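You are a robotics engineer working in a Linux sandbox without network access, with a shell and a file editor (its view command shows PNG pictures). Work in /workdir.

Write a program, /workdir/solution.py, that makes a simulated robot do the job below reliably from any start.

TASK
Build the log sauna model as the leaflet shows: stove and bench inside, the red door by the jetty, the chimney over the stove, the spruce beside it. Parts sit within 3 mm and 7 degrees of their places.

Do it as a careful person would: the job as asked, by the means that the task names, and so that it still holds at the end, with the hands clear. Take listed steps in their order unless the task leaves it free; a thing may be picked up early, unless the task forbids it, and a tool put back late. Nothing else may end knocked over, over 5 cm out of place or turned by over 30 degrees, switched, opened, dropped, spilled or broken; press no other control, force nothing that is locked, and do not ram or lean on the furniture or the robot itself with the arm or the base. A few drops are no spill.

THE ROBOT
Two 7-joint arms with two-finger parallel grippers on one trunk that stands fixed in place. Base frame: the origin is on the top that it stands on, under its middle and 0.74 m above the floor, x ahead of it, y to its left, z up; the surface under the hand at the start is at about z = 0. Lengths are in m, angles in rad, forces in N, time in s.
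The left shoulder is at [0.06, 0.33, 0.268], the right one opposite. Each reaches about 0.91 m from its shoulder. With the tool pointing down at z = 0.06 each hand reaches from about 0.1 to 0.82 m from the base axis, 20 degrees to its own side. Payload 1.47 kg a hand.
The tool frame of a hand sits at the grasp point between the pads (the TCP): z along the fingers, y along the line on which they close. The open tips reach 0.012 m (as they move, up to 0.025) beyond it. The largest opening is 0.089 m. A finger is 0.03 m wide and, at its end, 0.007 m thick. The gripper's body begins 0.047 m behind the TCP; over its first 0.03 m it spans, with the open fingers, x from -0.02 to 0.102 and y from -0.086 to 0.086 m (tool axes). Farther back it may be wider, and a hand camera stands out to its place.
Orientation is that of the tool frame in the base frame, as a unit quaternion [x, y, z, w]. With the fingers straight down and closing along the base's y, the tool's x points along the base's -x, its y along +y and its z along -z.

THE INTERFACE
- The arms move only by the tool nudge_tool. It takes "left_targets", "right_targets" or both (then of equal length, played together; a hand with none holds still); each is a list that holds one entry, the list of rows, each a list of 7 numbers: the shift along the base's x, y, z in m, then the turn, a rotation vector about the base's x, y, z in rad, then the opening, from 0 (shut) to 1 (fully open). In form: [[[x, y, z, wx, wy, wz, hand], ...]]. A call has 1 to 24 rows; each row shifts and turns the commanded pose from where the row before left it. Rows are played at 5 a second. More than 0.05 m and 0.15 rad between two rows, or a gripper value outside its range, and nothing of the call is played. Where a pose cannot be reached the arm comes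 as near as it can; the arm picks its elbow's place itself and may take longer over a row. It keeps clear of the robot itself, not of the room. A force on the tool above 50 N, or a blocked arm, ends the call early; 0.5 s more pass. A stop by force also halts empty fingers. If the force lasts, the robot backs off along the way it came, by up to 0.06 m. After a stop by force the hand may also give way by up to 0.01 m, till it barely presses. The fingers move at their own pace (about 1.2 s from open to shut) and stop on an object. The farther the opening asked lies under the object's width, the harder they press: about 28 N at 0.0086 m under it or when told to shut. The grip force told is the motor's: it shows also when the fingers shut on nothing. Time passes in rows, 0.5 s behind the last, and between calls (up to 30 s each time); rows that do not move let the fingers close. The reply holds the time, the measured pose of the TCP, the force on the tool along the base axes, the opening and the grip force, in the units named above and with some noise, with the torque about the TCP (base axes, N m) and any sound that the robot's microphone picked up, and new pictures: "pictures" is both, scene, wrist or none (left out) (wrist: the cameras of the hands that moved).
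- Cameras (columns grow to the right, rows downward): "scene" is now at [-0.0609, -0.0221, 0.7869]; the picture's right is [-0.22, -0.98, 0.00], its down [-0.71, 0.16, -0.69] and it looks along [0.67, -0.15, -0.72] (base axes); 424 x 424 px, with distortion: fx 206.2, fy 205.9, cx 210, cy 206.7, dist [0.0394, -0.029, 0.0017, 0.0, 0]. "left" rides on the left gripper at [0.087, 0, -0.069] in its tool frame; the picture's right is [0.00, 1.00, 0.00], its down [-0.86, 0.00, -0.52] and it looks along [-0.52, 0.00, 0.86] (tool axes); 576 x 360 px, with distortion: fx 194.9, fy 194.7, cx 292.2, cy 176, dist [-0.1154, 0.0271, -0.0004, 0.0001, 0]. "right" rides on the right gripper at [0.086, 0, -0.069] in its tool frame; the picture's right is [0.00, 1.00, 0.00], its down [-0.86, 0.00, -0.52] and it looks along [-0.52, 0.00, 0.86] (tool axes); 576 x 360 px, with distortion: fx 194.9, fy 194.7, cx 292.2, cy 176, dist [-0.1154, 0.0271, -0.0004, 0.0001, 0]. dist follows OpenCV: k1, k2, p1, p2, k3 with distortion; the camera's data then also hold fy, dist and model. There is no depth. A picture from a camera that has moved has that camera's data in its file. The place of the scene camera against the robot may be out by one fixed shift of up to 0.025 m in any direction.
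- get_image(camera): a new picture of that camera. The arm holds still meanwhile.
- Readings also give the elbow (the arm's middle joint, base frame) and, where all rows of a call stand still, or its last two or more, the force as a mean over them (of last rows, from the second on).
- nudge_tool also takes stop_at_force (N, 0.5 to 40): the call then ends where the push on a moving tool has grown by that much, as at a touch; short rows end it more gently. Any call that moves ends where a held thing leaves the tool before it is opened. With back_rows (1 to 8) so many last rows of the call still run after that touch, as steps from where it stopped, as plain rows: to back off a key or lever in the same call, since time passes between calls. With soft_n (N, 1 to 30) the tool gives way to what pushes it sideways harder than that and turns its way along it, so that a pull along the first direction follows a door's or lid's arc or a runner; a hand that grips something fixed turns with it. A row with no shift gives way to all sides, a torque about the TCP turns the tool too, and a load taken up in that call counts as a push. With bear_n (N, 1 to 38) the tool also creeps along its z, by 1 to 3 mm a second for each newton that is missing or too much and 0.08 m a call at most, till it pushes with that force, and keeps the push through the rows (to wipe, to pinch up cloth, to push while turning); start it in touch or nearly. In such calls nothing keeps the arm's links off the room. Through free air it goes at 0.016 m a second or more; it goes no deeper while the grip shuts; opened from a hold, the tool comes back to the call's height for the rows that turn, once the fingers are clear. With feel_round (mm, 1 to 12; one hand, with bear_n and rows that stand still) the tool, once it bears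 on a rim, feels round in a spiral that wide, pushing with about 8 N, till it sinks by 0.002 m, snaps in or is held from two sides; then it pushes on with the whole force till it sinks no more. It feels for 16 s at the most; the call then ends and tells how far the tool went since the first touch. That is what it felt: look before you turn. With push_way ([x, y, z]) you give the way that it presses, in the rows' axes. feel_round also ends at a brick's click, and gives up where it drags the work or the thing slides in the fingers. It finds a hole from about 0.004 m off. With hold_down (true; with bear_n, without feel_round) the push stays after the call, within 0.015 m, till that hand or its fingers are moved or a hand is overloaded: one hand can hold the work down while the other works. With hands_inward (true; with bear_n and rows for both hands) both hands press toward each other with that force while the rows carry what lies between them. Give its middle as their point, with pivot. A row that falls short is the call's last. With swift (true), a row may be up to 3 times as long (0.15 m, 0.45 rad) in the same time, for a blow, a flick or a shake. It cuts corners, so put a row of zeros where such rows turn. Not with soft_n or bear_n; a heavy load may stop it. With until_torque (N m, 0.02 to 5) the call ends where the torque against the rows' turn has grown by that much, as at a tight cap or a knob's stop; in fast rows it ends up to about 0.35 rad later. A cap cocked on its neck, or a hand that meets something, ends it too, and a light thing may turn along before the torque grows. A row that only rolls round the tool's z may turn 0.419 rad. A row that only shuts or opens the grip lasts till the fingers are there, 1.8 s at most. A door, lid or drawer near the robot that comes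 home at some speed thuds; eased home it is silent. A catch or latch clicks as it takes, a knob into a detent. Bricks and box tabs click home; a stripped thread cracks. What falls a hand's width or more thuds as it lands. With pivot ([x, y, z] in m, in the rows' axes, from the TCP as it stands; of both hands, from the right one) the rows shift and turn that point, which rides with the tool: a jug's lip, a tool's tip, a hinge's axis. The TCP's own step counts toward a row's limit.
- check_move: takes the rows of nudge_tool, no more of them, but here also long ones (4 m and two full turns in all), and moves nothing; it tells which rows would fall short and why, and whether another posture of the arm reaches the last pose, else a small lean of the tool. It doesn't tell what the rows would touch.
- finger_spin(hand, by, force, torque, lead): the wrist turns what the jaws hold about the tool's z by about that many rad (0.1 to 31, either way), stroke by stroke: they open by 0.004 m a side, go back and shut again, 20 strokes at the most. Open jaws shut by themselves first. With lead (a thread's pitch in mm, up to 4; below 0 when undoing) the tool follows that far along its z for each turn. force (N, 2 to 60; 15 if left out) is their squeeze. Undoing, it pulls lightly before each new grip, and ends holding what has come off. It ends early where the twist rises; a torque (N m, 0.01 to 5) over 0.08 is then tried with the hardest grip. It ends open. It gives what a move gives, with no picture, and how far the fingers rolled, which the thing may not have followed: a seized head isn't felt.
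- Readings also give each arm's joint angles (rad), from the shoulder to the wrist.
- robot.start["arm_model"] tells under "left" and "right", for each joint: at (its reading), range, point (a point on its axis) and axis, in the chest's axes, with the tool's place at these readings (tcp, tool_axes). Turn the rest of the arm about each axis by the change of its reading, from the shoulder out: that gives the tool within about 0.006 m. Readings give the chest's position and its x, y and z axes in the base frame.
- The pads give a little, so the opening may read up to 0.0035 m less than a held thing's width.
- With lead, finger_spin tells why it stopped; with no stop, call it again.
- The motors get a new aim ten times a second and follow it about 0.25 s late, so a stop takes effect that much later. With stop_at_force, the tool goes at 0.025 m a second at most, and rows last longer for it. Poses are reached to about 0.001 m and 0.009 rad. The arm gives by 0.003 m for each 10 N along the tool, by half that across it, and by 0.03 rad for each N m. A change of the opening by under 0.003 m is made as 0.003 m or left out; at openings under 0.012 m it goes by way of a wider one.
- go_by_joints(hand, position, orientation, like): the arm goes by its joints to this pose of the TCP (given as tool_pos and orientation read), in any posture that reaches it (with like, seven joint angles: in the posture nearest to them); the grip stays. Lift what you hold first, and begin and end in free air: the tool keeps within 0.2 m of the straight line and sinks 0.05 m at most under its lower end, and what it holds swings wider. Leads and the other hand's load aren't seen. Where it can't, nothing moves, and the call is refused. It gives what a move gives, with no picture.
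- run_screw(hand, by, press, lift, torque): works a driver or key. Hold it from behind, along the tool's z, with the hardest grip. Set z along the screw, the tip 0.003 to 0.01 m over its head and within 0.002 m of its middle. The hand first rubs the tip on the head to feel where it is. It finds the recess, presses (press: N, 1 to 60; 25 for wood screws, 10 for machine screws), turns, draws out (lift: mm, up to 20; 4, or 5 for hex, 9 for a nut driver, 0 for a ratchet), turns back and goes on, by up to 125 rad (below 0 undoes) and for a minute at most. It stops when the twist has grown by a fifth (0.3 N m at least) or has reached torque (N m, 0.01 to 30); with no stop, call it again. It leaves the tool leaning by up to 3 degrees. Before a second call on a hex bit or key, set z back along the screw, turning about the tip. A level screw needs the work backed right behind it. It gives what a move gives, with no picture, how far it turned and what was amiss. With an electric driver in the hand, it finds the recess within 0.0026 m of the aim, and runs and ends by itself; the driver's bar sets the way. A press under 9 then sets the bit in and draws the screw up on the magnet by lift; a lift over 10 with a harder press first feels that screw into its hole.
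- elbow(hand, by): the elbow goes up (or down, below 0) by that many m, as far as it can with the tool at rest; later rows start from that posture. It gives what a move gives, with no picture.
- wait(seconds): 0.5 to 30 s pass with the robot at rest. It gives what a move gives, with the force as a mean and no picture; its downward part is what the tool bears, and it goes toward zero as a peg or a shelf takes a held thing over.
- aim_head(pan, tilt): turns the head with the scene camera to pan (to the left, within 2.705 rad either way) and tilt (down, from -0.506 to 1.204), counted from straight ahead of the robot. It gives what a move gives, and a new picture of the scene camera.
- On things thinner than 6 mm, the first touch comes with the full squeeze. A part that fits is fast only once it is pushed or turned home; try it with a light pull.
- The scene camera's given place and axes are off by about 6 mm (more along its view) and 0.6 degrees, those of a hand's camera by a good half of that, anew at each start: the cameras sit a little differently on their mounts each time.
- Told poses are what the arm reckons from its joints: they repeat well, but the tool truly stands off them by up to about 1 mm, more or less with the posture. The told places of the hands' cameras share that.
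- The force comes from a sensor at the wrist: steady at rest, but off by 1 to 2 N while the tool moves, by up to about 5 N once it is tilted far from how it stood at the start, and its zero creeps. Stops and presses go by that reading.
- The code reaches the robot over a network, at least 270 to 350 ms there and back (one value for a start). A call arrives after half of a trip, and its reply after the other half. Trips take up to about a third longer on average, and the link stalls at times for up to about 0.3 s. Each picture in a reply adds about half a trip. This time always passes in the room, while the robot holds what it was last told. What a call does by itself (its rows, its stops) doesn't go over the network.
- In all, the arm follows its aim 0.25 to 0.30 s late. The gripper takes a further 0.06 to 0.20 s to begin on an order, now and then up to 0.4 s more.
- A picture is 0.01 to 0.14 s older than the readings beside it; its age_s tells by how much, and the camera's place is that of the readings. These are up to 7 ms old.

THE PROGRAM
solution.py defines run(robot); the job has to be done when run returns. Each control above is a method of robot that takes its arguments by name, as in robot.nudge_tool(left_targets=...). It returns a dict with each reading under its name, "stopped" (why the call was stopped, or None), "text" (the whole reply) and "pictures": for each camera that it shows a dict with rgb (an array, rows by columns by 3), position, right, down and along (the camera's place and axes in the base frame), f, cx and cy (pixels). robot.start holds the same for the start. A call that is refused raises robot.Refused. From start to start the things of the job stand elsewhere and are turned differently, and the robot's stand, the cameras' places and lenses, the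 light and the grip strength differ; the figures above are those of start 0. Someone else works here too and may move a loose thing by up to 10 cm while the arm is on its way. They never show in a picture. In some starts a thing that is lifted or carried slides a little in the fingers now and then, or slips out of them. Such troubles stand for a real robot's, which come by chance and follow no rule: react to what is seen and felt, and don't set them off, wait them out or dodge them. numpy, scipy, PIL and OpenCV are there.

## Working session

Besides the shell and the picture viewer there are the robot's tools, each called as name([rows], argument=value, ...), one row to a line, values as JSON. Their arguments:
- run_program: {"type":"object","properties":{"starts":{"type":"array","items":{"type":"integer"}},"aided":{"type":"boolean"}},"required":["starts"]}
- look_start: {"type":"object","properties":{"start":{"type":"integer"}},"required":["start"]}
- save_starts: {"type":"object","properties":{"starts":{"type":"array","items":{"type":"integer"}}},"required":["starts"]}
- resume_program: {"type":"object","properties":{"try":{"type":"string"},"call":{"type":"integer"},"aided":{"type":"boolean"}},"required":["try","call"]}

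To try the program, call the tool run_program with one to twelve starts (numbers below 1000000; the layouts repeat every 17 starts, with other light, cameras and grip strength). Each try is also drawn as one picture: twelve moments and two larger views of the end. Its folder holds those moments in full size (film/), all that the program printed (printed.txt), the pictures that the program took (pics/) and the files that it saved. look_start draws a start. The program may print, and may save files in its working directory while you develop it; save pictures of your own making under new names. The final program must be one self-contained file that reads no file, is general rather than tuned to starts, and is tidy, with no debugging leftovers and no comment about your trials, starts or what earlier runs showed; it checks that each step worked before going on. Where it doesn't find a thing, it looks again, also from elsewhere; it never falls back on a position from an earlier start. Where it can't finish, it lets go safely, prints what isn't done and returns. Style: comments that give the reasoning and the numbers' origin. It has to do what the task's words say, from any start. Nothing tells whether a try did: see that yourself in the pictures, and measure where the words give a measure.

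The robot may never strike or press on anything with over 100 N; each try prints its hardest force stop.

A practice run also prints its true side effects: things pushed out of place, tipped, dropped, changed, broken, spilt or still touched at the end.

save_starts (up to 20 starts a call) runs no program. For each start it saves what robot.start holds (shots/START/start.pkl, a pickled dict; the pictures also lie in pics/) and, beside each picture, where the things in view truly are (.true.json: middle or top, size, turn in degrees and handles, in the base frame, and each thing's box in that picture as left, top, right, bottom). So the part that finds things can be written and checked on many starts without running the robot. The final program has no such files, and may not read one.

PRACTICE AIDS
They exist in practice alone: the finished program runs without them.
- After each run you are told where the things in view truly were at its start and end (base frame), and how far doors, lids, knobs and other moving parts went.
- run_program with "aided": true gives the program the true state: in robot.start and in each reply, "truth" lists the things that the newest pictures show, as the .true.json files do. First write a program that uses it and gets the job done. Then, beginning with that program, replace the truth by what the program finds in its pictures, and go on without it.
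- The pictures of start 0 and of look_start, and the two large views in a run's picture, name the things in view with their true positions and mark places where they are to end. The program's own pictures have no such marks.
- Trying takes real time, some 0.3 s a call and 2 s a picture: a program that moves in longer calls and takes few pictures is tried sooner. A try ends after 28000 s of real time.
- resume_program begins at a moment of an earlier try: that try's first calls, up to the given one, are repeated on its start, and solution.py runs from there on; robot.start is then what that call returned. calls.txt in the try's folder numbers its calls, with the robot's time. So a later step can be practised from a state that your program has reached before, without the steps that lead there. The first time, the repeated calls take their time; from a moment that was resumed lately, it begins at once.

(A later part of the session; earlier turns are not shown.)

run_program(starts=[100,101,102,103,104,105], aided=false)

```text
start 100: the program ran to its end; ended at 6 s after 2 calls; force stops 0; side effects: none; picture: runs/029_start100/film.png
truly, at the start (base frame, m): sauna plinth middle [0.484, -0.459, 0.015], turned 90.0 degrees; model stove middle [0.602, -0.866, 0.027], turned -151.0 degrees; model sauna bench middle [0.728, -0.802, 0.012], turned 173.0 degrees; door log middle [0.69, -0.237, 0.018], turned -67.0 degrees; long log middle [0.626, -0.215, 0.019], turned 90.0 degrees; short log middle [0.665, -0.611, 0.019], turned 89.0 degrees; short log middle [0.607, -0.676, 0.019], turned 90.0 degrees; door log middle [0.582, -0.215, 0.019], turned 90.0 degrees; long log middle [0.538, -0.215, 0.019], turned 90.0 degrees; short log middle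 [0.561, -0.676, 0.019], turned 90.0 degrees; short log middle [0.515, -0.676, 0.019], turned 90.0 degrees; door log middle [0.494, -0.215, 0.019], turned 90.0 degrees; long log middle [0.45, -0.215, 0.019], turned 90.0 degrees; model gable middle [0.469, -0.676, 0.03], turned 90.0 degrees; model gable middle [0.423, -0.676, 0.03], turned 90.0 degrees; model roof middle [0.404, -0.868, 0.037], turned 33.0 degrees
truly, at the end (base frame, m): sauna plinth middle [0.484, -0.459, 0.015], turned 90.0 degrees; model stove middle [0.602, -0.866, 0.027], turned -151.0 degrees; model sauna bench middle [0.728, -0.802, 0.012], turned 173.0 degrees; door log middle [0.69, -0.237, 0.018], turned -67.0 degrees; long log middle [0.626, -0.215, 0.019], turned 90.0 degrees; short log middle [0.665, -0.611, 0.019], turned 89.0 degrees; short log middle [0.607, -0.676, 0.019], turned 90.0 degrees; door log middle [0.582, -0.215, 0.019], turned 90.0 degrees; long log middle [0.538, -0.215, 0.019], turned 90.0 degrees; short log middle [0.561, -0.676, 0.019], turned 90.0 degrees; short log middle [0.515, -0.676, 0.019], turned 90.0 degrees; door log middle [0.494, -0.215, 0.019], turned 90.0 degrees; long log middle [0.45, -0.215, 0.019], turned 90.0 degrees; model gable middle [0.469, -0.676, 0.03], turned 90.0 degrees; model gable middle [0.423, -0.676, 0.03], turned 90.0 degrees; model roof middle [0.404, -0.868, 0.037], turned 33.0 degrees
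Trying again, since there is no clear way for the arm.
Trying again, since there is no clear way for the arm.
Trying again, since there is no clear way for the arm.
Trying again, since there is no clear way for the arm.
Trying again, since there is no clear way for the arm.
Trying again, since there is no clear way for the arm.
Trying again, since there is no clear way for the arm.
Trying again, since there is no clear way for the arm.
Trying again, since there is no clear way for the arm.
Trying again, since there is no clear way for the arm.
Trying again, since there is no clear way for the arm.
Trying again, since there is no clear way for the arm.
Trying again, since there is no clear way for the arm.
Trying again, since there is no clear way for the arm.
Trying again, since there is no clear way for the arm.
Trying again, since there is no clear way for the arm.
Trying again, since there is no clear way for the arm.
Trying again, since there is no clear way for the arm.
Trying again, since there is no clear way for the arm.
Trying again, since there is no clear way for the arm.
Trying again, since there is no clear way for the arm.
Not in place: stove, bench, door log, long log, short log, short log, door log, long log, short log, short log, door log, long log, gable, gable, roof, chimney, spruce

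start 101: the program ran to its end; ended at 1235 s after 555 calls; force stops 0; side effects: none; picture: runs/029_start101/film.png
truly, at the start (base frame, m): sauna plinth middle [0.54, -0.454, 0.015], turned 96.0 degrees; model stove middle [0.71, -0.886, 0.018], turned 175.0 degrees; model sauna bench middle [0.617, -0.771, 0.025], turned 67.0 degrees; door log middle [0.67, -0.215, 0.019], turned 90.0 degrees; long log middle [0.626, -0.215, 0.019], turned 90.0 degrees; short log middle [0.695, -0.716, 0.016], turned -61.0 degrees; short log middle [0.607, -0.676, 0.019], turned 90.0 degrees; door log middle [0.582, -0.215, 0.019], turned 90.0 degrees; long log middle [0.538, -0.215, 0.019], turned 90.0 degrees; short log middle [0.561, -0.676, 0.019], turned 90.0 degrees; short log middle [0.515, -0.676, 0.019], turned 90.0 degrees; door log middle [0.494, -0.215, 0.019], turned 90.0 degrees; long log middle [0.45, -0.215, 0.019], turned 90.0 degrees; model gable middle [0.469, -0.676, 0.03], turned 90.0 degrees; model gable middle [0.36, -0.689, 0.009], turned 85.0 degrees; model roof middle [0.391, -0.868, 0.035], turned 160.0 degrees
truly, at the end (base frame, m): sauna plinth middle [0.54, -0.454, 0.015], turned 96.0 degrees; door log middle [0.566, -0.473, 0.071], turned 96.0 degrees; long log middle [0.482, -0.483, 0.031], turned 96.0 degrees; short log middle [0.531, -0.54, 0.041], turned 6.0 degrees; door log middle [0.566, -0.473, 0.031], turned -83.0 degrees; long log middle [0.483, -0.483, 0.051], turned 96.0 degrees; short log middle [0.531, -0.54, 0.061], turned -174.0 degrees; door log middle [0.566, -0.474, 0.051], turned 96.0 degrees; long log middle [0.482, -0.482, 0.071], turned 96.0 degrees; model gable middle [0.53, -0.539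, 0.092], turned -174.0 degrees; model gable middle [0.518, -0.416, 0.092], turned 6.0 degrees; model roof middle [0.524, -0.477, 0.101], turned 96.0 degrees; model chimney middle [0.521, -0.442, 0.14], turned -84.0 degrees; model spruce middle [0.5, -0.366, 0.047], turned -173.0 degrees; sauna leaflet middle [0.234, -0.49, 0.133], turned 87.0 degrees; gable board middle [0.535, -0.765, 0.005], turned 90.0 degrees
The sauna is built.

start 102: the program ran to its end; ended at 1102 s after 502 calls; force stops 0; side effects: none; picture: runs/029_start102/film.png
truly, at the start (base frame, m): sauna plinth middle [0.486, -0.16, 0.015], turned 87.0 degrees; model stove middle [0.671, -0.539, 0.027], turned -178.0 degrees; model sauna bench middle [0.621, -0.489, 0.025], turned 103.0 degrees; door log middle [0.67, 0.085, 0.019], turned 90.0 degrees; long log middle [0.626, 0.085, 0.019], turned 90.0 degrees; short log middle [0.648, -0.331, 0.019], turned -83.0 degrees; short log middle [0.601, -0.376, 0.019], turned 91.0 degrees; door log middle [0.582, 0.085, 0.019], turned 90.0 degrees; long log middle [0.538, 0.085, 0.019], turned 90.0 degrees; short log middle [0.555, -0.377, 0.019], turned 91.0 degrees; short log middle [0.509, -0.378, 0.019], turned 91.0 degrees; door log middle [0.494, 0.085, 0.019], turned 90.0 degrees; long log middle [0.45, 0.085, 0.019], turned 90.0 degrees; model gable middle [0.463, -0.379, 0.03], turned 91.0 degrees; model gable middle [0.417, -0.38, 0.03], turned 91.0 degrees; model roof middle [0.39, -0.57, 0.035], turned 88.0 degrees
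truly, at the end (base frame, m): sauna plinth middle [0.486, -0.16, 0.015], turned 87.0 degrees; door log middle [0.509, -0.183, 0.071], turned 86.0 degrees; long log middle [0.425, -0.178, 0.071], turned -94.0 degrees; door log middle [0.509, -0.183, 0.051], turned 87.0 degrees; long log middle [0.425, -0.179, 0.031], turned -93.0 degrees; short log middle [0.464, -0.243, 0.041], turned -3.0 degrees; short log middle [0.464, -0.243, 0.061], turned 177.0 degrees; door log middle [0.509, -0.183, 0.031], turned -93.0 degrees; long log middle [0.425, -0.179, 0.051], turned 87.0 degrees; model gable middle [0.463, -0.242, 0.092], turned -3.0 degrees; model roof middle [0.467, -0.181, 0.101], turned 87.0 degrees; model chimney middle [0.469, -0.147, 0.14], turned 87.0 degrees; model spruce middle [0.462, -0.066, 0.047], turned 179.0 degrees; junior t-shirt middle [0.31, 0.561, 0.039], its own corners (two of the hem, then the upper outer ends) [[0.315, 0.642, 0.006], [0.333, 0.566, 0.005], [0.212, 0.545, 0.005], [0.383, 0.622, 0.007]], the middle of its top edge [0.257, 0.469, 0.006], 17% lying open; shirt tub middle [0.3, 0.57, 0.045], turned 180.0 degrees
The sauna is built.

start 103: the program ran to its end; ended at 1284 s after 575 calls; force stops 0; side effects: none; picture: runs/029_start103/film.png
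truly, at the start (base frame, m): sauna plinth middle [0.568, -0.457, 0.015], turned -19.0 degrees; model stove middle [0.604, -0.909, 0.027], turned -91.0 degrees; model sauna bench middle [0.696, -0.84, 0.022], turned 65.0 degrees; door log middle [0.67, -0.215, 0.019], turned 90.0 degrees; long log middle [0.626, -0.215, 0.019], turned 90.0 degrees; short log middle [0.678, -0.718, 0.019], turned -53.0 degrees; short log middle [0.607, -0.676, 0.019], turned 90.0 degrees; door log middle [0.582, -0.215, 0.019], turned 90.0 degrees; long log middle [0.538, -0.215, 0.019], turned 90.0 degrees; short log middle [0.561, -0.676, 0.019], turned 90.0 degrees; short log middle [0.515, -0.676, 0.019], turned 90.0 degrees; door log middle [0.494, -0.215, 0.019], turned 90.0 degrees; long log middle [0.45, -0.215, 0.019], turned 90.0 degrees; model gable middle [0.469, -0.676, 0.03], turned 90.0 degrees; model gable middle [0.423, -0.676, 0.03], turned 90.0 degrees; model roof middle [0.475, -0.924, 0.035], turned 166.0 degrees
truly, at the end (base frame, m): sauna plinth middle [0.568, -0.457, 0.015], turned -19.0 degrees; door log middle [0.54, -0.473, 0.051], turned -19.0 degrees; short log middle [0.495, -0.412, 0.061], turned 71.0 degrees; short log middle [0.495, -0.413, 0.041], turned 71.0 degrees; door log middle [0.539, -0.473, 0.031], turned -19.0 degrees; short log middle [0.612, -0.453, 0.041], turned 71.0 degrees; long log middle [0.567, -0.393, 0.051], turned -19.0 degrees; model gable middle [0.495, -0.412, 0.092], turned 71.0 degrees; model roof middle [0.553, -0.433, 0.101], turned -20.0 degrees; model chimney middle [0.586, -0.445, 0.14], turned 71.0 degrees; model spruce middle [0.665, -0.459, 0.047], turned 160.0 degrees; sauna leaflet middle [0.227, -0.526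, 0.133], turned 90.0 degrees; gable board middle [0.535, -0.765, 0.005], turned 90.0 degrees
The sauna is built.

start 104: the program ran to its end; ended at 1929 s after 813 calls; force stops 0; side effects: none; picture: runs/029_start104/film.png
truly, at the start (base frame, m): sauna plinth middle [0.589, -0.444, 0.015], turned -15.0 degrees; model stove middle [0.722, -0.874, 0.011], turned 13.0 degrees; model sauna bench middle [0.622, -0.782, 0.025], turned 100.0 degrees; door log middle [0.67, -0.215, 0.019], turned 90.0 degrees; long log middle [0.626, -0.215, 0.019], turned 90.0 degrees; short log middle [0.653, -0.676, 0.019], turned 90.0 degrees; short log middle [0.607, -0.676, 0.019], turned 90.0 degrees; door log middle [0.582, -0.215, 0.019], turned 90.0 degrees; long log middle [0.538, -0.215, 0.019], turned 90.0 degrees; short log middle [0.561, -0.676, 0.019], turned 90.0 degrees; short log middle [0.515, -0.676, 0.019], turned 90.0 degrees; door log middle [0.494, -0.215, 0.019], turned 90.0 degrees; long log middle [0.45, -0.215, 0.019], turned 90.0 degrees; model gable middle [0.469, -0.676, 0.03], turned 90.0 degrees; model gable middle [0.423, -0.676, 0.03], turned 90.0 degrees; model roof middle [0.47, -0.867, 0.039], turned -41.0 degrees
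truly, at the end (base frame, m): sauna plinth middle [0.589, -0.444, 0.015], turned -15.0 degrees; long log middle [0.583, -0.38, 0.031], turned 165.0 degrees; short log middle [0.513, -0.405, 0.061], turned 75.0 degrees; short log middle [0.513, -0.405, 0.041], turned -105.0 degrees; door log middle [0.562, -0.461, 0.031], turned 165.0 degrees; long log middle [0.584, -0.38, 0.051], turned -15.0 degrees; short log middle [0.633, -0.437, 0.061], turned 75.0 degrees; short log middle [0.633, -0.437, 0.041], turned -105.0 degrees; door log middle [0.562, -0.462, 0.051], turned -15.0 degrees; model gable middle [0.513, -0.405, 0.092], turned 75.0 degrees; model roof middle [0.573, -0.421, 0.101], turned -15.0 degrees; model chimney middle [0.607, -0.43, 0.14], turned 75.0 degrees; model spruce middle [0.449, 0.018, 0.034], turned -24.0 degrees; sauna leaflet middle [0.239, -0.522, 0.133], turned 86.0 degrees; gable board middle [0.535, -0.765, 0.005], turned 90.0 degrees
Trying again, since the short log has slipped out of the fingers.
Trying again, since the short log did not show where it had been seen.
Trying again, since there is no clear way for the arm.
Trying again, since there is no clear way for the arm.
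Trying again, since there is no clear way for the arm.
Trying again, since there is no clear way for the arm.
Trying again, since there is no clear way for the arm.
Trying again, since there is no clear way for the arm.
Trying again, since there is no clear way for the arm.
Trying again, since there is no clear way for the arm.
Trying again, since there is no clear way for the arm.
Trying again, since there is no clear way for the arm.
Trying again, since there is no clear way for the arm.
Trying again, since the spruce does not go down into its place.
Not in place: spruce

start 105: the program ran to its end; ended at 1130 s after 529 calls; force stops 0; side effects: none; picture: runs/029_start105/film.png
truly, at the start (base frame, m): sauna plinth middle [0.536, -0.151, 0.015], turned 3.0 degrees; model stove middle [0.73, -0.578, 0.011], turned -168.0 degrees; model sauna bench middle [0.644, -0.525, 0.025], turned 91.0 degrees; door log middle [0.657, 0.088, 0.019], turned 94.0 degrees; long log middle [0.613, 0.085, 0.019], turned 94.0 degrees; short log middle [0.675, -0.434, 0.019], turned 109.0 degrees; short log middle [0.61, -0.377, 0.019], turned 91.0 degrees; door log middle [0.569, 0.082, 0.019], turned 94.0 degrees; long log middle [0.525, 0.078, 0.019], turned 94.0 degrees; short log middle [0.564, -0.377, 0.019], turned 91.0 degrees; short log middle [0.518, -0.377, 0.019], turned 91.0 degrees; door log middle [0.481, 0.075, 0.019], turned 94.0 degrees; long log middle [0.437, 0.072, 0.019], turned 94.0 degrees; model gable middle [0.472, -0.378, 0.03], turned 91.0 degrees; model gable middle [0.426, -0.378, 0.03], turned 91.0 degrees; model roof middle [0.432, -0.61, 0.035], turned -175.0 degrees
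truly, at the end (base frame, m): sauna plinth middle [0.536, -0.151, 0.015], turned 3.0 degrees; model stove middle [0.547, -0.132, 0.031], turned 3.0 degrees; model sauna bench middle [0.481, -0.137, 0.029], turned 4.0 degrees; door log middle [0.516, -0.177, 0.051], turned -177.0 degrees; long log middle [0.511, -0.093, 0.031], turned -176.0 degrees; short log middle [0.575, -0.131, 0.061], turned -86.0 degrees; short log middle [0.575, -0.131, 0.041], turned 93.0 degrees; door log middle [0.516, -0.177, 0.071], turned 4.0 degrees; long log middle [0.511, -0.092, 0.051], turned 3.0 degrees; short log middle [0.451, -0.138, 0.041], turned -87.0 degrees; short log middle [0.452, -0.139, 0.061], turned 93.0 degrees; door log middle [0.515, -0.177, 0.031], turned 4.0 degrees; long log middle [0.511, -0.093, 0.071], turned 4.0 degrees; model gable middle [0.451, -0.138, 0.092], turned 94.0 degrees; model gable middle [0.575, -0.13, 0.092], turned 94.0 degrees; model roof middle [0.514, -0.134, 0.101], turned 4.0 degrees
Trying again, since the short log has slipped out of the fingers.
The sauna is built.
```

```bash
cd /workdir; cat runs/029_start100/calls.txt; ls runs/029_start100 runs/029_start104; cat src/60_arm.py
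```

```text
1 3.5 s go_by_joints
2 5.6 s go_by_joints
runs/029_start100:
calls.txt
film
film.png
pics
printed.txt
solution.py

runs/029_start104:
calls.txt
film
film.png
pics
printed.txt
solution.py
# ---------------------------------------------------------------------------
# Moving an arm
# ---------------------------------------------------------------------------

TRAVEL_HEIGHT = 0.085   # above the tallest loose part, wherever someone may have put it

# For either arm: the hand high up and far out to its own side, and the shoulder's bulge away from the leaflet.
PARKED = np.array([[0.0, -0.05, -1.0, 1.77, 0.0, 1.44, 0.0]])

# With a load, go_by_joints refuses ways on which the arm's agility falls under about 0.023. Such a way is
# bowed: its middle lies farther out or farther in, where the shoulder is not straight.
LEAST_AGILITY = 0.027
BOWS = np.outer((0, 1, -1), [0, 0.35, 0, -0.6, 0, 0, 0])


class Arm:
    def __init__(self, robot, side):
        self.robot, self.side = robot, side
        self.chain = Chain(robot.start, side)
        self.camera = Camera(robot.start["pictures"][side])
        self.offset = np.zeros(6)       # from the told tool pose to the one that the last picture implies
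        self.asked_opening = FULL_OPENING
        self.load = None                # the Thing in the fingers; its pose is then in the tool's frame
        self.parked = self.calibrated = False
        self.read(robot.start)

    def read(self, reply):
        self.told = pose(reply[self.side + "_tool_pos"],
                         Rotation.from_quat(reply[self.side + "_orientation"]).as_matrix())
        self.joints = np.array(reply[self.side + "_joint angles"])
        self.opening = reply[self.side + "_opening"]
        self.force = np.array(reply[self.side + "_force"])

    @property
    def pose(self):
        return twisted(self.told, self.offset)

    @property
    def reluctance(self):
        """The cost of waking this arm: the other one has to be parked for it."""
        return 1.5 * self.parked + 1.5 * (not self.calibrated)

    @property
    def empty(self):
        """Whether fingers that are told to shut have met each other. No part is thinner than 8 mm."""
        return self.opening < 3 * MM

    def call(self, control, **arguments):
        try:
            reply = getattr(self.robot, control)(**arguments)
        except self.robot.Refused as refusal:
            raise Refusal(f"the robot refused a move: {refusal}") from refusal
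        self.read(reply)
        if "blocked" in (reply["stopped"] or ""):
            self.chain.refused = np.vstack([self.chain.refused, self.joints])
            self.chain.margin += 5 * MM * ("near the" not in reply["stopped"])
            raise Trouble(reply["stopped"])
        if self.load and self.empty:
            raise Trouble(f"the {self.load.kind.name} has slipped out of the fingers")
        return reply

    def play(self, twists, **options):
        rows = [[*map(float, twist), min(1.0, self.asked_opening / FULL_OPENING)] for twist in twists]
        return self.call("nudge_tool", **{self.side + "_targets": [rows]}, **options)

    def slide(self, *goals, step=0.025, touch=None):
        """Go in straight lines. With touch (N) stop where the tool meets something, and tell if it did."""
        rows = []
        for twist in twist_between(np.array([self.pose, *goals[:-1]]), np.array(goals)):
            count = int(max(length(twist[:3]) / step, length(twist[3:]) / 0.1)) + 1
            rows += [twist / count] * count
        # A last row at rest lets the arm catch up with its aim before it is read.
        rows.append(np.zeros(6))
        for first in range(0, len(rows), 24):
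            stopped = self.play(rows[first:first + 24], **({"stop_at_force": touch} if touch else {}))["stopped"]
            if stopped and not touch:
                raise Trouble(stopped)
            if stopped:
                return True
        return False

    def rise(self, height):
        self.slide(shifted(self.pose, height * UP), step=0.01)

    def approach(self, goal, stops, way=UP, beyond=0.0, touch=4):
        """Come to the goal (or so far beyond it) from that way, till a touch. The course is set right at each
        of the stops, since the arm misses by up to a millimetre. Tell how far short of the goal the tool ends."""
        for distance in (*stops, -beyond):
            # A stop takes effect 0.25 s late, and each mm more presses with 2 N: so the last stretch goes slowly.
            if self.slide(shifted(goal, distance * way), step=(5 if distance > 0 else 2.5) * MM, touch=touch):
                break
        return (self.pose - goal)[:3, 3] @ way

    def open_to(self, opening):
        opening = float(np.clip(opening, 0, FULL_OPENING))
        if opening != self.asked_opening:
            self.asked_opening = opening
            self.play([np.zeros(6)])

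    def look(self):
        picture = self.play([np.zeros(6)], pictures="wrist")["pictures"][self.side]
        view = View(self.camera, picture, self.opening)
        self.offset = twist_between(self.told, view.tool)
        return view

    def outline(self):
        """Points on the hand and on what it holds, in the tool's frame."""
        points = np.vstack(hand_points(self.opening))
        return np.vstack([points, apply(self.load.pose, self.load.shape.skin(8 * MM))]) if self.load else points

    def end_above(self, tool, posture, level, relief):
        """The pose and posture in which a way begins or ends over this pose, at that level or above (None: there is
        none). It is drawn in till the elbow is well bent, since go_by_joints goes astray at the end of the reach."""
        chain, inward = self.chain, unit((self.chain.shoulder - tool[:3, 3]) * [1, 1, 0])
        ends = shifted(tool, max(level - tool[2, 3], 0) * UP + np.outer(np.arange(5) * 0.015, inward))
        postures = chain.solve(ends, np.tile(posture, (len(ends), 1)))[0]
        good = (gap(chain.forward(postures)[0], ends)[0] < 2 * MM) & (np.abs(postures - posture).max(1) < 1.2)
        good &= (postures[:, 3] > 0.92) & (np.minimum(postures - chain.low, chain.high - postures).min(1) > -0.28)
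        room = relief.headroom(apply(np.linspace(tool, ends[good.argmax()], 6), self.outline()), 5)
        if good.any() and room.min() > min(room[0], 0.015) - MM:
            return ends[good.argmax()], postures[good.argmax()]

    def least_heights(self, tools, relief):
        """How low these poses may lie on a way. 20 mm are kept all round: the robot's own path differs a little."""
        hand = apply(tools, self.outline())
        return tools[:, 2, 3] - np.minimum(relief.headroom(hand, 20) - 20 * MM, hand[..., 2].min(-1) - TRAVEL_HEIGHT)

    def kept_low(self, way, level, relief):
        """The way drawn tight like a string over this level and over what stands in it. A way that is straight in
        the joints sags, so its ends would have to lie high; and the higher a part falls, the farther it bounces."""
        tools = self.chain.forward(way)[0]
        tools[1:-1, 2, 3] = np.maximum(self.least_heights(tools[1:-1], relief) + 5 * MM, level)
        heights, (first, last, at) = tools[:, 2, 3], np.ogrid[:len(way), :len(way), :len(way)]
        chords = heights[first] + (heights[last] - heights[first]) * (at - first) / np.maximum(last - first, 1)
        tools[:, 2, 3] = np.where((first <= at) & (at <= last), chords, 0).max((0, 1))
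        # Few and damped rounds keep a wrist that is nearly straight from swinging round.
        return self.chain.solve(tools, way, rounds=4, damping=0.05)[0]

    def ways_to(self, goal, relief, like=None):
        """Clear ways by the joints, lowest first, each as the poses at its two ends and its postures."""
        (planned,), (reached,) = self.chain.solve(goal[None], like)
        start_room, goal_room = relief.arm_headroom(self.chain, np.array([self.joints, planned]))
        least = self.least_heights(np.array([self.pose, goal]), relief) + 5 * MM
        for level in np.arange(least.min(), 0.45, 0.025) if reached and goal_room > -5 * MM else ():
            start = self.end_above(self.pose, self.joints, max(level, least[0]), relief)
            end = self.end_above(goal, planned, max(level, least[1]), relief)
            for bow in BOWS if start and end else ():
                plain = np.linspace(start[1], end[1], 40) + np.outer(np.sin(np.linspace(0, np.pi, 40)), bow)
                for way in [self.kept_low(plain, level, relief), plain] if self.load else [plain]:
                    tools = self.chain.forward(way)[0]
                    if (relief.arm_headroom(self.chain, way).min() > min(start_room, 0) - 5 * MM
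                            and way[:, 3].min() > 0.85 and (tools[:, 2, 3] > self.least_heights(tools, relief)).all()):
                        yield (start[0], end[0]), way
                if not self.load or self.chain.agility(plain).min() > LEAST_AGILITY:
                    break

    def way_to(self, goal, relief, like, choice):
        """The best clear way, or the next best by so many places."""
        good, poor = [], []
        for ends, way in self.ways_to(goal, relief, like):
            (poor if self.load and self.chain.agility(way).min() < LEAST_AGILITY else good).append((ends, way))
            if len(good) > choice:
                break
        if not good + poor:
            raise Trouble("there is no clear way for the arm")
        return (good + poor)[choice % len(good + poor)]

    def legs(self, way):
        """Postures that cut a way into legs on which the tool and the joints go nearly evenly. Where the direct
        way swings wide or tilts a load to and fro, go_by_joints would pick a way of its own."""
        tools, first = self.chain.forward(way)[0], 0
        while first < len(way) - 1:
            for last in range(len(way) - 1, first, -1):
                leg, count = slice(first, last + 1), last - first + 1
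                even = twisted(tools[first], np.linspace(0, twist_between(tools[first], tools[last]), count))
                distances, angles = gap(even, tools[leg])
                cut = gap(self.chain.forward(np.linspace(way[first], way[last], count))[0], tools[leg])
                if (distances.max() < 0.09 and (angles.max() < 0.08 or not self.load)
                        and max(cut[0] + 0.1 * cut[1]) < 0.012):
                    break
            yield way[last], tools[last]
            first = last

    def follow(self, way, rows_too):
        """Go along a way leg by leg, and tell whether the robot has kept to it."""
        # Near the trunk a rise by rows may have fallen short of the way's start.
        catch_up = [(way[0], self.chain.forward(way[:1])[0][0])]
        for joints, tool in catch_up * int(gap(self.pose, catch_up[0][1])[0] > 0.015) + list(self.legs(way)):
            try:
                stopped = self.call("go_by_joints", hand=self.side, position=tool[:3, 3].tolist(), like=joints.tolist(),
                                    orientation=Rotation.from_matrix(tool[:3, :3]).as_quat().tolist())["stopped"]
            except Refusal:
                print("   refused leg", self.joints.round(2), joints.round(2))  # DEBUG
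                # Rows get through where the robot finds no way by the joints, but they let the elbow drift.
                if not rows_too:
                    return False
                stopped = self.slide(tool, step=0.04)
            if stopped:
                raise Trouble(stopped)
            if np.abs(self.joints - joints).max() > 0.6 or gap(self.pose, tool)[0] > 0.015:
                print("   strayed", self.joints.round(2), joints.round(2))  # DEBUG
                return False
        return True

    def travel(self, goal, relief, like=None):
        """Rise, go by the joints and come down. If the robot refuses a way or strays from it, take another."""
        for attempt in range(4):
            (above_start, above_goal), way = self.way_to(goal, relief, like, attempt)
            self.parked = False
            if (above_start != self.pose).any():
                self.slide(above_start)
            if self.follow(way, rows_too=attempt > 1):
                break
        else:
            self.chain.refused = np.vstack([self.chain.refused, way[-1]])
            raise Trouble("the robot does not take the arm where it should go")
        if (above_goal != goal).any() and self.slide(goal, step=0.01, touch=8):
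            raise Trouble("the hand met something on its way down")

    def park(self, relief):
        if not self.parked:
            self.travel(self.chain.forward(PARKED)[0][0], relief, PARKED)
            self.parked = True
```

View /workdir/runs/029_start104/film.png

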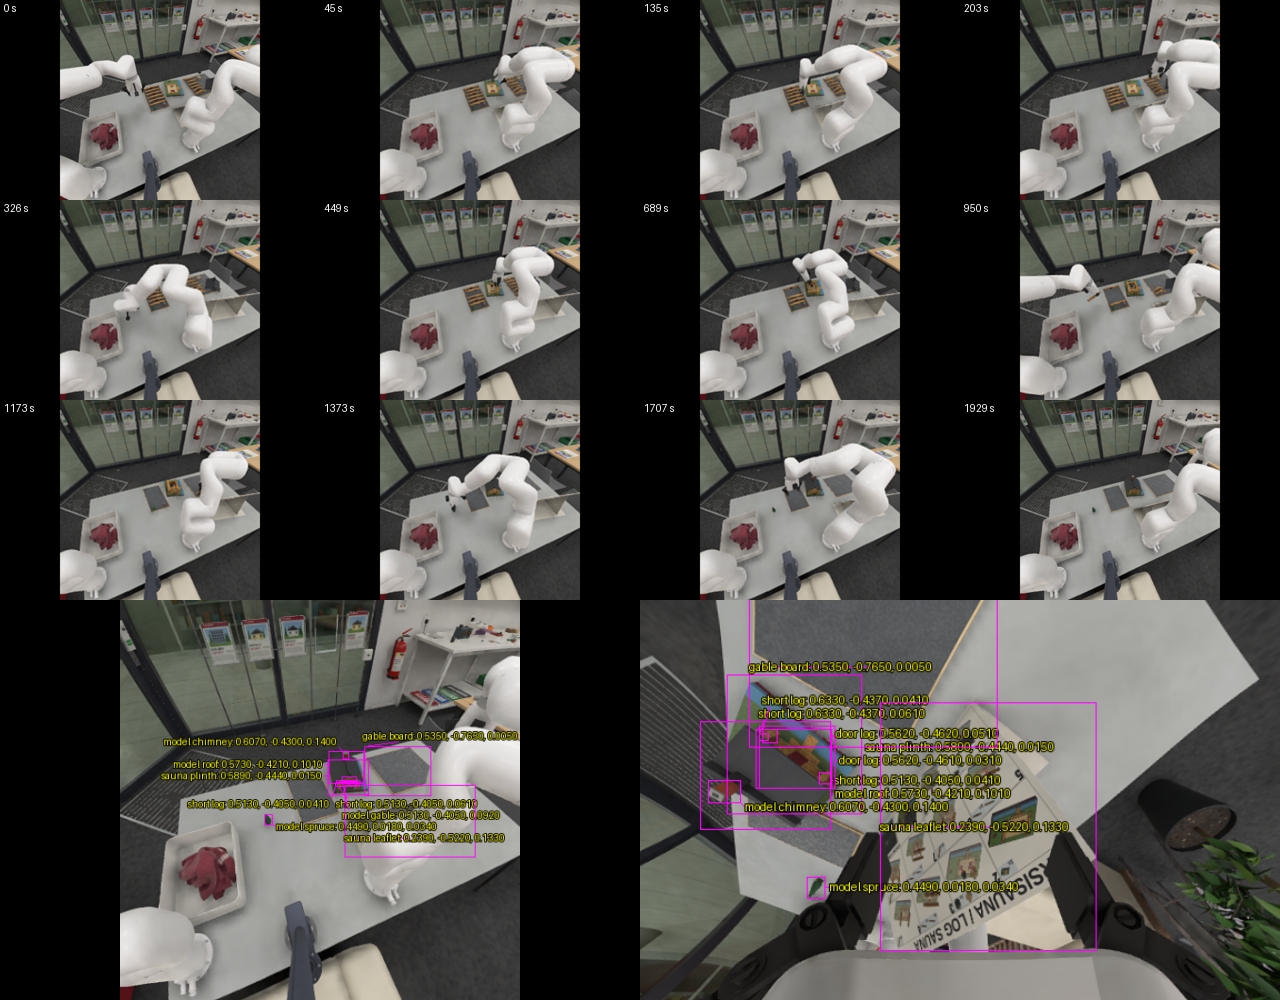

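```bash
cd /workdir && cat src/80_job.py
```

```text
# ---------------------------------------------------------------------------
# Building
# ---------------------------------------------------------------------------

SOCKETED = (STOVE, BENCH, SPRUCE, CHIMNEY)      # on a socket's rim these stop 8 mm high
SURE_EDGES = 0.55       # true poses have about 0.9 of their edges borne out in close pictures
MOST_MOVES = 16         # for one step, with all that may go wrong in it
MOST_SEARCHES = 4       # of the whole table, for a part that stays lost


def squared_up(place, grip):
    """A part's pose in the tool once the jaws have shut: they centre it and turn it to lie flat on them."""
    turned = turn_onto(place[:3, :3] @ grip.tool[:3, 1], Y) @ place[:3, :3]
    pinched = apply(place, grip.tool[:3, 3]) * [1, 0, 1]
    return pose(pinched - turned @ grip.tool[:3, 3], turned)


def present_grip(arm):
    return Grips(tool=inverse(arm.load.pose)[None], width=np.array([arm.load.width]))


def see_foot(spruce, view):
    """Turn a held spruce about its trunk till its foot matches the picture; the round crown tells nothing of that."""
    angles, crown = np.arange(-44, 45, 2) * DEG, Thing(SPRUCE_CROWN, spruce.pose, held=True)
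    feet = [Thing(SPRUCE_FOOT, spruce.pose @ pose(rotation=turn(z=angle)), held=True) for angle in angles]
    doubts = doubt(0.3, 0.3, 0.1, 0.1)
    agreed = np.array([refine({foot: doubts}, [view], [crown], reaches=(1.5, 1.5))[foot] for foot in feet])
    # A square looks alike each quarter turn, so the peak's middle is found on a circle of four times the angle.
    weights = np.maximum(agreed - 0.8 * agreed.max(), 0)
    peak = weights @ np.exp(4j * angles)
    print("   foot", round(agreed.max(), 2), round(np.median(agreed), 2), round(abs(peak) / (weights.sum() + 1e-9), 2), round(np.angle(peak) / 4 / DEG, 1))  # DEBUG
    if agreed.max() > max(0.55, np.median(agreed) + 0.2) and abs(peak) > 0.9 * weights.sum():
        spruce.pose = spruce.pose @ pose(rotation=turn(z=np.angle(peak) / 4))


def see_load(arm, view):
    """Find how the part sits in the fingers by now. Between flat pads it can only slide along them,
    which it does the way that is or was downward, and turn about the line of closing."""
    part, doubts = arm.load, np.array([0.7 * MM, 0.3 * MM, 0.7 * MM, 0.5 * DEG, 0.7 * DEG, 0.5 * DEG])
    before, down = part.pose, unit(-arm.pose[2, :3] * [1, 0, 1])
    ways = [down] + [part.down] * bool(down @ part.down < 0.95)
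    slides = MM * np.vstack([0 * X, 2.5 * X, -2.5 * X] + [np.outer((-2.5, 2.5, 5, 7.5, 10), way) for way in ways])
    # A fit that differs from the last one has to be clearly better.
    handicaps = 0.04 * slides.any(1) + 3 * length(slides)
    agreed = best_fit(part, shifted(before, slides), doubts, [view], handicaps=handicaps)
    if part.kind is CHIMNEY and agreed < 0.8:
        # Held by the narrow rim of its cap, it may also lean toward either pad.
        cap, leans = pose(apply(before, part.shape.high * Z)), np.array([0, -3, 3, -6, 6]) * DEG
        leaning = cap @ pose(rotation=turn(*np.outer(np.cross(before[:3, 2], Y), leans))) @ inverse(cap) @ before
        starts = shifted(leaning[:, None], slides).reshape(-1, 4, 4)
        handicaps = np.add.outer(0.08 * (leans != 0), handicaps).ravel()
        agreed = best_fit(part, starts, doubts * [1, 3, 1, 3, 1, 3], [view], handicaps=handicaps)
    if agreed < max(0.6, 0.75 * part.kind.sharpness):
        angles, shifts = combinations(np.array([0, -3, 3, -6, 6, -10, 10, -15, 15]) * DEG, (0, -2, 2))
        pinch = pose((fingertip(arm.opening) - 8 * MM) * Z)
        starts = pinch @ pose(np.outer(shifts * MM, X), turn(y=angles)) @ inverse(pinch) @ part.pose
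        agreed = best_fit(part, starts, doubts * 1.5, [view], handicaps=0.05 * (shifts != 0) + 0.08 * (angles != 0))
    part.down = down
    if part.kind is SPRUCE:
        see_foot(part, view)
        agreed = best_fit(part, [part.pose], doubts, [view])
    print("   load", round(agreed, 2), (twist_between(before, part.pose) * 1000).round(1), round(arm.opening * 1000, 1))  # DEBUG
    if agreed < SURE_EDGES * part.kind.sharpness:
        part.astray = True
        raise Trouble(f"the {part.kind.name} sits in the fingers in no way that can be made out")


class Builder(Workshop):
    way_back = None         # while the leaflet stands aside: the poses that lead back to its place
    lost = 0                # searches in a row that have not found the part that comes next

    def hover(self, arm, tool):
        """Go to a pose over this one, with the hand and its load 20 mm above all that stands near."""
        room = self.relief().headroom(apply(tool, arm.outline()), 8)
        self.go(arm, shifted(tool, max(HOVER, 0.02 - room) * UP))

    def reach_for(self, arm, part, tool):
        """Hover over a loose part with the tool (in the part's frame), and see that it is still there."""
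        self.open_wide(arm)
        self.hover(arm, part.pose @ tool)
        view, before = arm.look(), part.pose
        # What has twice been made out from three sides counts for more than one poor picture.
        if not self.confirm(part, [view]) and part.examined < 2:
            self.examine(part, [view])
            raise Trouble(f"the {part.kind.name} did not show where it had been seen")
        if gap(before, part.pose)[1] > 0.5:
            raise Trouble(f"seen closely, the {part.kind.name} lies the other way round")

    def shut_on(self, arm, grip):
        """Shut the jaws and tell whether they hold what they should. The pads give by up to 3.5 mm."""
        arm.open_to(0)
        return -4 * MM < arm.opening - grip.width < 2 * MM

    def hold(self, arm, part, place, grip):
        """Note that the arm now holds the part, which was in that pose."""
        part.pose, part.held = squared_up(inverse(arm.pose) @ place, grip), True
        part.width, part.down, part.astray, arm.load = grip.width, unit(-arm.pose[2, :3] * [1, 0, 1]), False, part

    def take(self, move):
        arm, part, grip, kind = move.arm, move.part, move.grip, move.part.kind
        part.pose = part.pose @ move.frame
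        self.reach_for(arm, part, grip.tool)
        (cost,), (play,) = room_for_hand(kind, grip[None], part.pose, self.relief(part))
        if part.kind is not kind or np.isinf(cost):
            raise Trouble(f"seen closely, the {kind.name} needs another plan")
        arm.open_to(grip.width + 2 * play)
        if arm.approach(part.pose @ grip.tool, (0.03, 0.015)) > 2 * MM or not self.shut_on(arm, grip):
            arm.open_to(grip.width + 2 * play)
            arm.rise(HOVER)
            self.examine(part)
            raise Trouble(f"the fingers did not get hold of the {kind.name}")
        self.loose.remove(part)
        self.hold(arm, part, part.pose, grip)
        arm.rise(HOVER)
        see_load(arm, arm.look())

    def drag(self, move):
        """Press on a part with the shut fingers, whose pads hold better than the table does, and slide it."""
        arm, part, tool, way = move.arm, move.part, move.drag.tool, move.drag.way
        self.reach_for(arm, part, tool)
        arm.open_to(0)
        start = part.pose @ tool
        short = arm.approach(start, (0.03, 0.012), beyond=4 * MM)
        if abs(short) < 3 * MM:
            tools = np.array([start, *way[1:] @ tool])
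            # 2.5 mm deeper than the first touch makes about 5 N.
            tools[:, 2, 3] = arm.pose[2, 3] - 2.5 * MM
            arm.slide(*tools, step=5 * MM, touch=15)
            part.pose = shifted(arm.pose @ inverse(tool), (2.5 * MM - short) * UP)
        arm.rise(HOVER)
        self.examine(part)

    def hand_over(self, giver, handover):
        part, taker, grip = giver.load, handover.arm, handover.grip
        self.go(giver, handover.place @ inverse(part.pose))
        see_load(giver, giver.look())
        if room_between_hands(present_grip(giver)[0], grip) < 2 * MM:
            raise Trouble(f"the {part.kind.name} has slid too far in the fingers to be handed over")
        offered = Thing(part.kind, giver.pose @ part.pose)
        hand = Thing(Kind("hand", hand_shape(giver.opening)), giver.pose)
        taker.open_to(grip.width + 2 * HANDOVER_PLAY)
        taker.travel(offered.pose @ grip.tool @ pose(-0.1 * Z), Relief(self.things + [offered, hand], floor=-0.02))
        try:
            taker.slide(offered.pose @ grip.tool @ pose(-0.05 * Z), step=0.01, touch=4)
            # The two arms reckon their places a millimetre or two apart, so the taker looks for itself.
            view, doubts = taker.look(), doubt(2, 2, 0.5, 0.5)
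            starts = shifted(offered.pose, 2.5 * MM * np.array([0 * X, X, -X, Y, -Y, Z, -Z]))
            refine({offered: doubts}, [view], [hand])
            agreed = best_fit(offered, [offered.pose, *starts], doubts, [view], [hand], handicaps=[0] + [0.05] * 7)
            print("   offered", round(agreed, 2), (twist_between(giver.pose @ part.pose, offered.pose) * 1000).round(1))  # DEBUG
            tool = offered.pose @ grip.tool
            if (agreed < SURE_EDGES * part.kind.sharpness or taker.approach(tool, (0.03, 0.015), -tool[:3, 2]) > 2 * MM
                    or not self.shut_on(taker, grip)):
                raise Trouble(f"the {taker.side} hand did not get hold of the {part.kind.name}")
            giver.load = None
            self.hold(taker, part, offered.pose, grip)
        finally:
            leaver, stayer = (giver, taker) if taker.load else (taker, giver)
            if leaver.asked_opening == 0:
                leaver.open_to(leaver.opening + 2 * HANDOVER_PLAY)
            leaver.slide(leaver.pose @ pose(-0.05 * Z), leaver.pose @ pose(-0.11 * Z), step=0.01)
            leaver.park(Relief(self.things + [Thing(Kind("hand", hand_shape(stayer.opening)), stayer.pose), offered],
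                               floor=-0.02))

    def slide_leaflet(self, way):
        """Take the leaflet by its left edge and slide it over the table through these poses."""
        arm, way = self.left, np.array([self.leaflet.pose, *way])
        cost, tool, posture = leaflet_grip(way, self.relief(self.leaflet), arm)
        if np.isinf(cost):
            raise Trouble("the leaflet cannot be got hold of")
        arm.open_to(0.05)
        self.go(arm, way[0] @ tool @ LEAFLET_OFF, posture)
        try:
            if not arm.slide(way[0] @ tool, step=0.01, touch=4):
                arm.open_to(0)
                arm.slide(*way[1:] @ tool, step=0.01, touch=15)
                x, y, _ = (arm.pose @ inverse(tool))[:3, 3]
                self.leaflet.pose = pose([x, y, 0], way[-1, :3, :3])
        finally:
            arm.open_to(0.05)
            arm.slide(arm.pose @ LEAFLET_OFF, step=0.01)
        self.find_leaflet()

    def set_leaflet_aside(self):
        self.find_leaflet()
        way = way_aside(self.leaflet, self.relief(self.leaflet), self.left)
        if way is None:
            raise Trouble("seen closely, the leaflet cannot be set aside")
        self.way_back = way[-2::-1]
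        self.slide_leaflet(way[1:])

    def put_leaflet_back(self):
        self.find_leaflet()
        self.slide_leaflet(self.way_back)
        distance, angle = gap(self.leaflet.pose, self.way_back[-1])
        print("   leaflet back", round(distance * 1000), round(angle / DEG, 1))  # DEBUG
        if distance < 0.02 and angle < 5 * DEG:
            self.way_back = None

    def see_plinth(self, views):
        """Fit the plinth to close pictures; if it has been moved, look for it."""
        plinth, doubts = Thing(PLINTH, self.plinth.pose), doubt(1.5, 0.001, 0.01, 0.5)
        others = self.fixtures + self.built + self.loose + [arm.load for arm in self.arms if arm.load]
        starts = shifted(plinth.pose, np.array([(0, 0, 0)] + [(*p, 0) for p in circle(3 * MM, 8)]))
        agreed = best_fit(plinth, starts, doubts, views, others, handicaps=[0] + [0.03] * 8)
        if agreed < 0.7:
            pushed = Thing(PLINTH, plinth.pose)
            refine({pushed: doubt(5, 0.001, 0.01, 2)}, views, others, reaches=(10, 8, 6, 4, 3))
            agreed = best_fit(plinth, [plinth.pose, pushed.pose], doubts, views, others, handicaps=[0, 0.05])
        print("   plinth", round(agreed, 2), (twist_between(self.plinth.pose, plinth.pose) * 1000).round(1))  # DEBUG
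        if agreed < SURE_EDGES:
            self.find_plinth()
            raise Trouble("the plinth was not where it had been seen")
        self.move_plinth(plinth.pose)

    def toward_collar(self, place, view, chimney):
        """The chimney's place, moved toward where the collar shows: the roof has over a millimetre of play. The fit is
        good to about 0.6 mm. The chimney follows by 1.5 mm at most, and draws the roof along for the rest."""
        others = [thing for thing in self.things if thing.kind is not ROOF] + [chimney]
        roof = Thing(ROOF, self.plinth.pose @ STEPS[KIT.index(ROOF)][1])
        collar = apply(inverse(roof.pose), place[:3, 3])
        starts = shifted(roof.pose, np.array([(0, 0, 0)] + [(*p, 0) for p in circle(2 * MM, 4)]))
        agreed = best_fit(roof, starts, doubt(1.5, 0.5, 0.3, 1), [view], others, handicaps=[0] + [0.03] * 4)
        off = (apply(roof.pose, collar) - place[:3, 3]) * [1, 1, 0]
        print("   collar", round(agreed, 2), (off * 1000).round(1))  # DEBUG
        return shifted(place, unit(off) * np.clip(length(off) - 0.6 * MM, 0, 1.5 * MM)) if agreed > 0.7 else place

    def put(self, arm, place, final):
        """Lower the load into its seat on the plinth (final), or onto a spot from which it will be taken again."""
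        part, seat = arm.load, inverse(self.plinth.pose) @ place
        self.hover(arm, place @ inverse(part.pose))
        # Chamfers lead a part in from about a millimetre off. If it stops on a rim, the next tries go round the aim.
        # The spruce's foot also jams if it is turned by over 2 degrees.
        aims, shorts = [(0, 0, 0)] + [(x, y, 0) for x, y in circle(1.3 * MM, 4)], []
        aims += [(0, 0, yaw * DEG) for yaw in (4, -4, 8, -8) if part.kind is SPRUCE]
        for x, y, yaw in aims if final else aims[:1]:
            view = arm.look()
            see_load(arm, view)
            if final:
                self.see_plinth([view])
                place = self.plinth.pose @ seat
                if part.kind is CHIMNEY:
                    place = self.toward_collar(place, view, part)
            relief, tool = self.relief(), twisted(place, [x, y, 0, 0, 0, yaw]) @ inverse(part.pose)
            (cost,), (play,) = room_for_hand(part.kind, present_grip(arm), place, relief, LAST_PLAYS)
            if np.isinf(cost + posture_costs(arm.chain, tool[None], relief)[0]):
                raise Trouble(f"there is no room for the hand as it holds the {part.kind.name} now")
            short = arm.approach(tool, (0.035, 0.02, 0.016), beyond=(1.5 if final else 6) * MM)
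            print("   short", round(short * 1000, 1), (twist_between(tool, arm.pose) * 1000).round(1), arm.force)  # DEBUG
            if final and part.kind in SOCKETED and 4 * MM < short < 13 * MM:
                # The arm gives only 0.15 mm sideways for each newton: a chamfer needs more than a touch to lead it.
                short = arm.approach(tool, (), beyond=1.5 * MM, touch=12)
                print("   pushed", round(short * 1000, 1), (twist_between(tool, arm.pose) * 1000).round(1), arm.force)  # DEBUG
            if short < -4.5 * MM:
                x, y, _ = apply(place, part.shape.middle) / MM
                self.unseen.append(obstacle(box(x - 40, x + 40, y - 40, y + 40, 0, 25, "white")))
                arm.rise(HOVER)
                raise Trouble(f"there is nothing under the {part.kind.name} where it was to be set down")
            # A log that rides on a chamfer stops 2 mm high or more, and not twice at one height.
            repeated = np.isclose(shorts, short, atol=0.4 * MM).any()
            if short < (4 * MM if repeated or part.kind in SOCKETED or not final else 1.8 * MM):
                return self.let_go(arm, play)
            shorts.append(short)
            arm.rise(HOVER - short if short < 0.03 else 0.015)
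        part.astray = not final
        raise Trouble(f"the {part.kind.name} does not go down into its place")

    def let_go(self, arm, play):
        """Leave the load where it is, and see that it has stayed there."""
        part, arm.load = arm.load, None
        part.pose, part.held, part.examined = arm.pose @ part.pose, False, 0
        self.loose.append(part)
        arm.open_to(part.width + 2 * play)
        arm.rise(HOVER)
        self.open_wide(arm)
        view = arm.look()
        before = part.pose  # DEBUG
        agreed = best_fit(part, [part.pose, *self.seats_near(part)], doubt(1.5, 0.5, 1, 2), [view], self.things)
        print("   let go", round(agreed, 2), (twist_between(before, part.pose) * 1000).round(1))  # DEBUG
        part.support = agreed
        if agreed < 0.7 * part.kind.sharpness:
            self.examine(part, [view])

    def unload(self, arm, goal=None):
        """Go on with a part that a trouble has left in the hand: to the goal if that can be, else to a free spot."""
        part, relief = arm.load, self.relief()
        if arm.empty:
            arm.load = None
            self.find_near(part.kind, arm.pose[:3, 3])
            self.take_stock()
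            return self.inspect()
        places = resting_poses(part.kind, relief, [arm])
        costs = REGRIP_COST + 3 * (places[:, 2, 2] < 0.9)
        if goal is not None and not part.astray:
            places = np.concatenate([places, goal @ part.kind.symmetries])
            costs = np.r_[costs, np.zeros(len(part.kind.symmetries))]
        totals = costs + access_costs(part.kind, present_grip(arm), places, relief, [arm]).ravel()
        if np.isfinite(totals.min()) and not part.astray:
            return self.put(arm, places[totals.argmin()], costs[totals.argmin()] == 0)
        # With no telling how it hangs, it is lowered till it touches.
        spot = apply(places[0], part.shape.middle)
        self.go(arm, hand_pose([*spot[:2], 0.05 + part.shape.radius], 0))
        arm.approach(hand_pose([*spot[:2], 0.02], 0), ())
        self.let_go(arm, 0.015)

    def seated(self, part, step):
        """Whether the part is in that step's place, well within the task's 3 mm and 7 degrees."""
        kind, seat = STEPS[step]
        middle = pose(kind.shape.middle)
        distances, angles = gap(part.pose @ kind.symmetries @ middle, self.plinth.pose @ seat @ middle)
        return part.kind is kind and ((distances < 2.5 * MM) & (angles < 4 * DEG)).any()

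    def steps_left(self):
        """The steps still to do, after counting as built the loose parts that are seen in their places."""
        for step, part in itertools.product(self.steps_open(), self.loose):
            if step in self.steps_open() and self.seated(part, step):
                part.step, part.seat = step, inverse(self.plinth.pose) @ part.pose
                self.loose.remove(part)
                self.built.append(part)
        return self.steps_open()

    def inspect(self):
        """See that the parts put in last are still in their places; those that are not count as loose."""
        views = []
        for _ in range(2):
            views.append(self.look_at(self.plinth.middle + 0.05 * UP, 0.14, views))
        self.see_plinth(views)
        # Parts further down are locked in by these, or hidden under the roof.
        under_roof = max((part.step for part in self.built if part.kind is ROOF), default=0)
        for part in [part for part in self.built[-3:] if part.step >= under_roof]:
            agreed = best_fit(part, [part.pose], doubt(1.5, 0.5, 1, 2), views, self.things)
            print("   inspect", part.kind.name, round(agreed, 2), (twist_between(self.plinth.pose @ part.seat, part.pose) * 1000).round(1))  # DEBUG
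            if agreed < SURE_EDGES * part.kind.sharpness or not self.seated(part, part.step):
                self.built.remove(part)
                self.loose.append(part)
                self.examine(part)

    def helped_by_leaflet(self, planner, cost):
        """Whether the planner does much better than this cost with the leaflet set aside."""
        if cost < LEAFLET_COST + 4 or not self.leaflet or self.way_back is not None:
            return False
        way = way_aside(self.leaflet, self.relief(self.leaflet), self.left)
        if way is None:
            return False
        self.leaflet.pose = way[-1]
        cost_aside = planner().cost
        self.leaflet.pose = way[0]
        return cost_aside + LEAFLET_COST < cost

    def advance(self, step):
        """Make the next move toward that step's end."""
        kind, seat = STEPS[step]
        for arm in self.arms:
            if arm.load:
                # After a trouble, going on with the part and setting it down for a new grip are tried in turn.
                goes_on = self.troubles % 2 and arm.load.kind is kind
                return self.unload(arm, self.plinth.pose @ seat if goes_on else None)
        if not self.surveyed:
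            self.survey()
        if not self.stock_taken:
            self.take_stock()
        parts = [part for part in self.loose if part.kind is kind]
        if not parts:
            self.lost += 1
            self.stock_taken, self.surveyed = False, self.lost != 2
            raise Trouble(f"no {kind.name} is to be seen")
        self.lost = 0
        # One that has come to lie on the plinth is in the way, and goes first.
        parts = [part for part in parts if self.plinth.is_under(part.middle)] or parts
        whim = 0.5 * max(self.troubles - 1, 0)
        for planner in (lambda: plan(parts, self.plinth.pose @ seat, self.relief, self.arms, whim),
                        lambda: plan_drag(parts[0], self.relief(parts[0]), self.arms)):
            move = planner()
            if self.helped_by_leaflet(planner, move.cost):
                return self.set_leaflet_aside()
            if np.isfinite(move.cost):
                return self.carry_out(move)
        self.examine(parts[0])
        raise Trouble(f"the hands cannot get at the {kind.name}")

    def carry_out(self, move):
        arms = [move.arm] + ([move.handover.arm] if move.handover else [])
        if not all(arm.calibrated for arm in arms):
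            return self.calibrate(min(arms, key=lambda arm: arm.calibrated))
        if move.drag:
            return self.drag(move)
        self.take(move)
        if move.handover:
            self.hand_over(move.arm, move.handover)
        self.put(arms[-1], move.place, move.final)

    def build(self):
        """Take the steps in their order, and tell which are left undone."""
        moves, troubles, inspected = [0] * (len(STEPS) + 1), [0] * (len(STEPS) + 1), False
        while self.steps_left() or not inspected:
            step = min(self.steps_left(), default=len(STEPS))
            if moves[step] == MOST_MOVES or self.lost == MOST_SEARCHES:
                break
            moves[step] += 1
            self.troubles, inspected = troubles[step], False
            try:
                if step < len(STEPS):
                    self.advance(step)
                elif self.way_back is not None:
                    self.put_leaflet_back()
                else:
                    self.inspect()
                    inspected = True
            except Exception as trouble:    # a sum that fails on odd pictures is met like any other trouble
                print(f"Trying again, since {trouble}.")
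                troubles[step] += 1
                # So much trouble means that things are not where they are thought to be.
                self.surveyed &= troubles[step] % 5 > 0
        return self.steps_left()

    def withdraw(self):
        """Set down whatever is still held, put the leaflet back and take the hands clear."""
        for self.troubles in range(5):
            try:
                for arm in self.arms:
                    if arm.load:
                        self.unload(arm)
                if self.way_back is not None and self.troubles < 2:
                    self.put_leaflet_back()
                for arm in self.arms:
                    arm.park(self.relief())
                return
            except Exception as trouble:
                print(f"Trying again, since {trouble}.")


def run(robot):
    builder = Builder(robot)
    undone = builder.build()
    builder.withdraw()
    print("Not in place: " + ", ".join(KIT[step].name for step in undone) if undone else "The sauna is built.")
```

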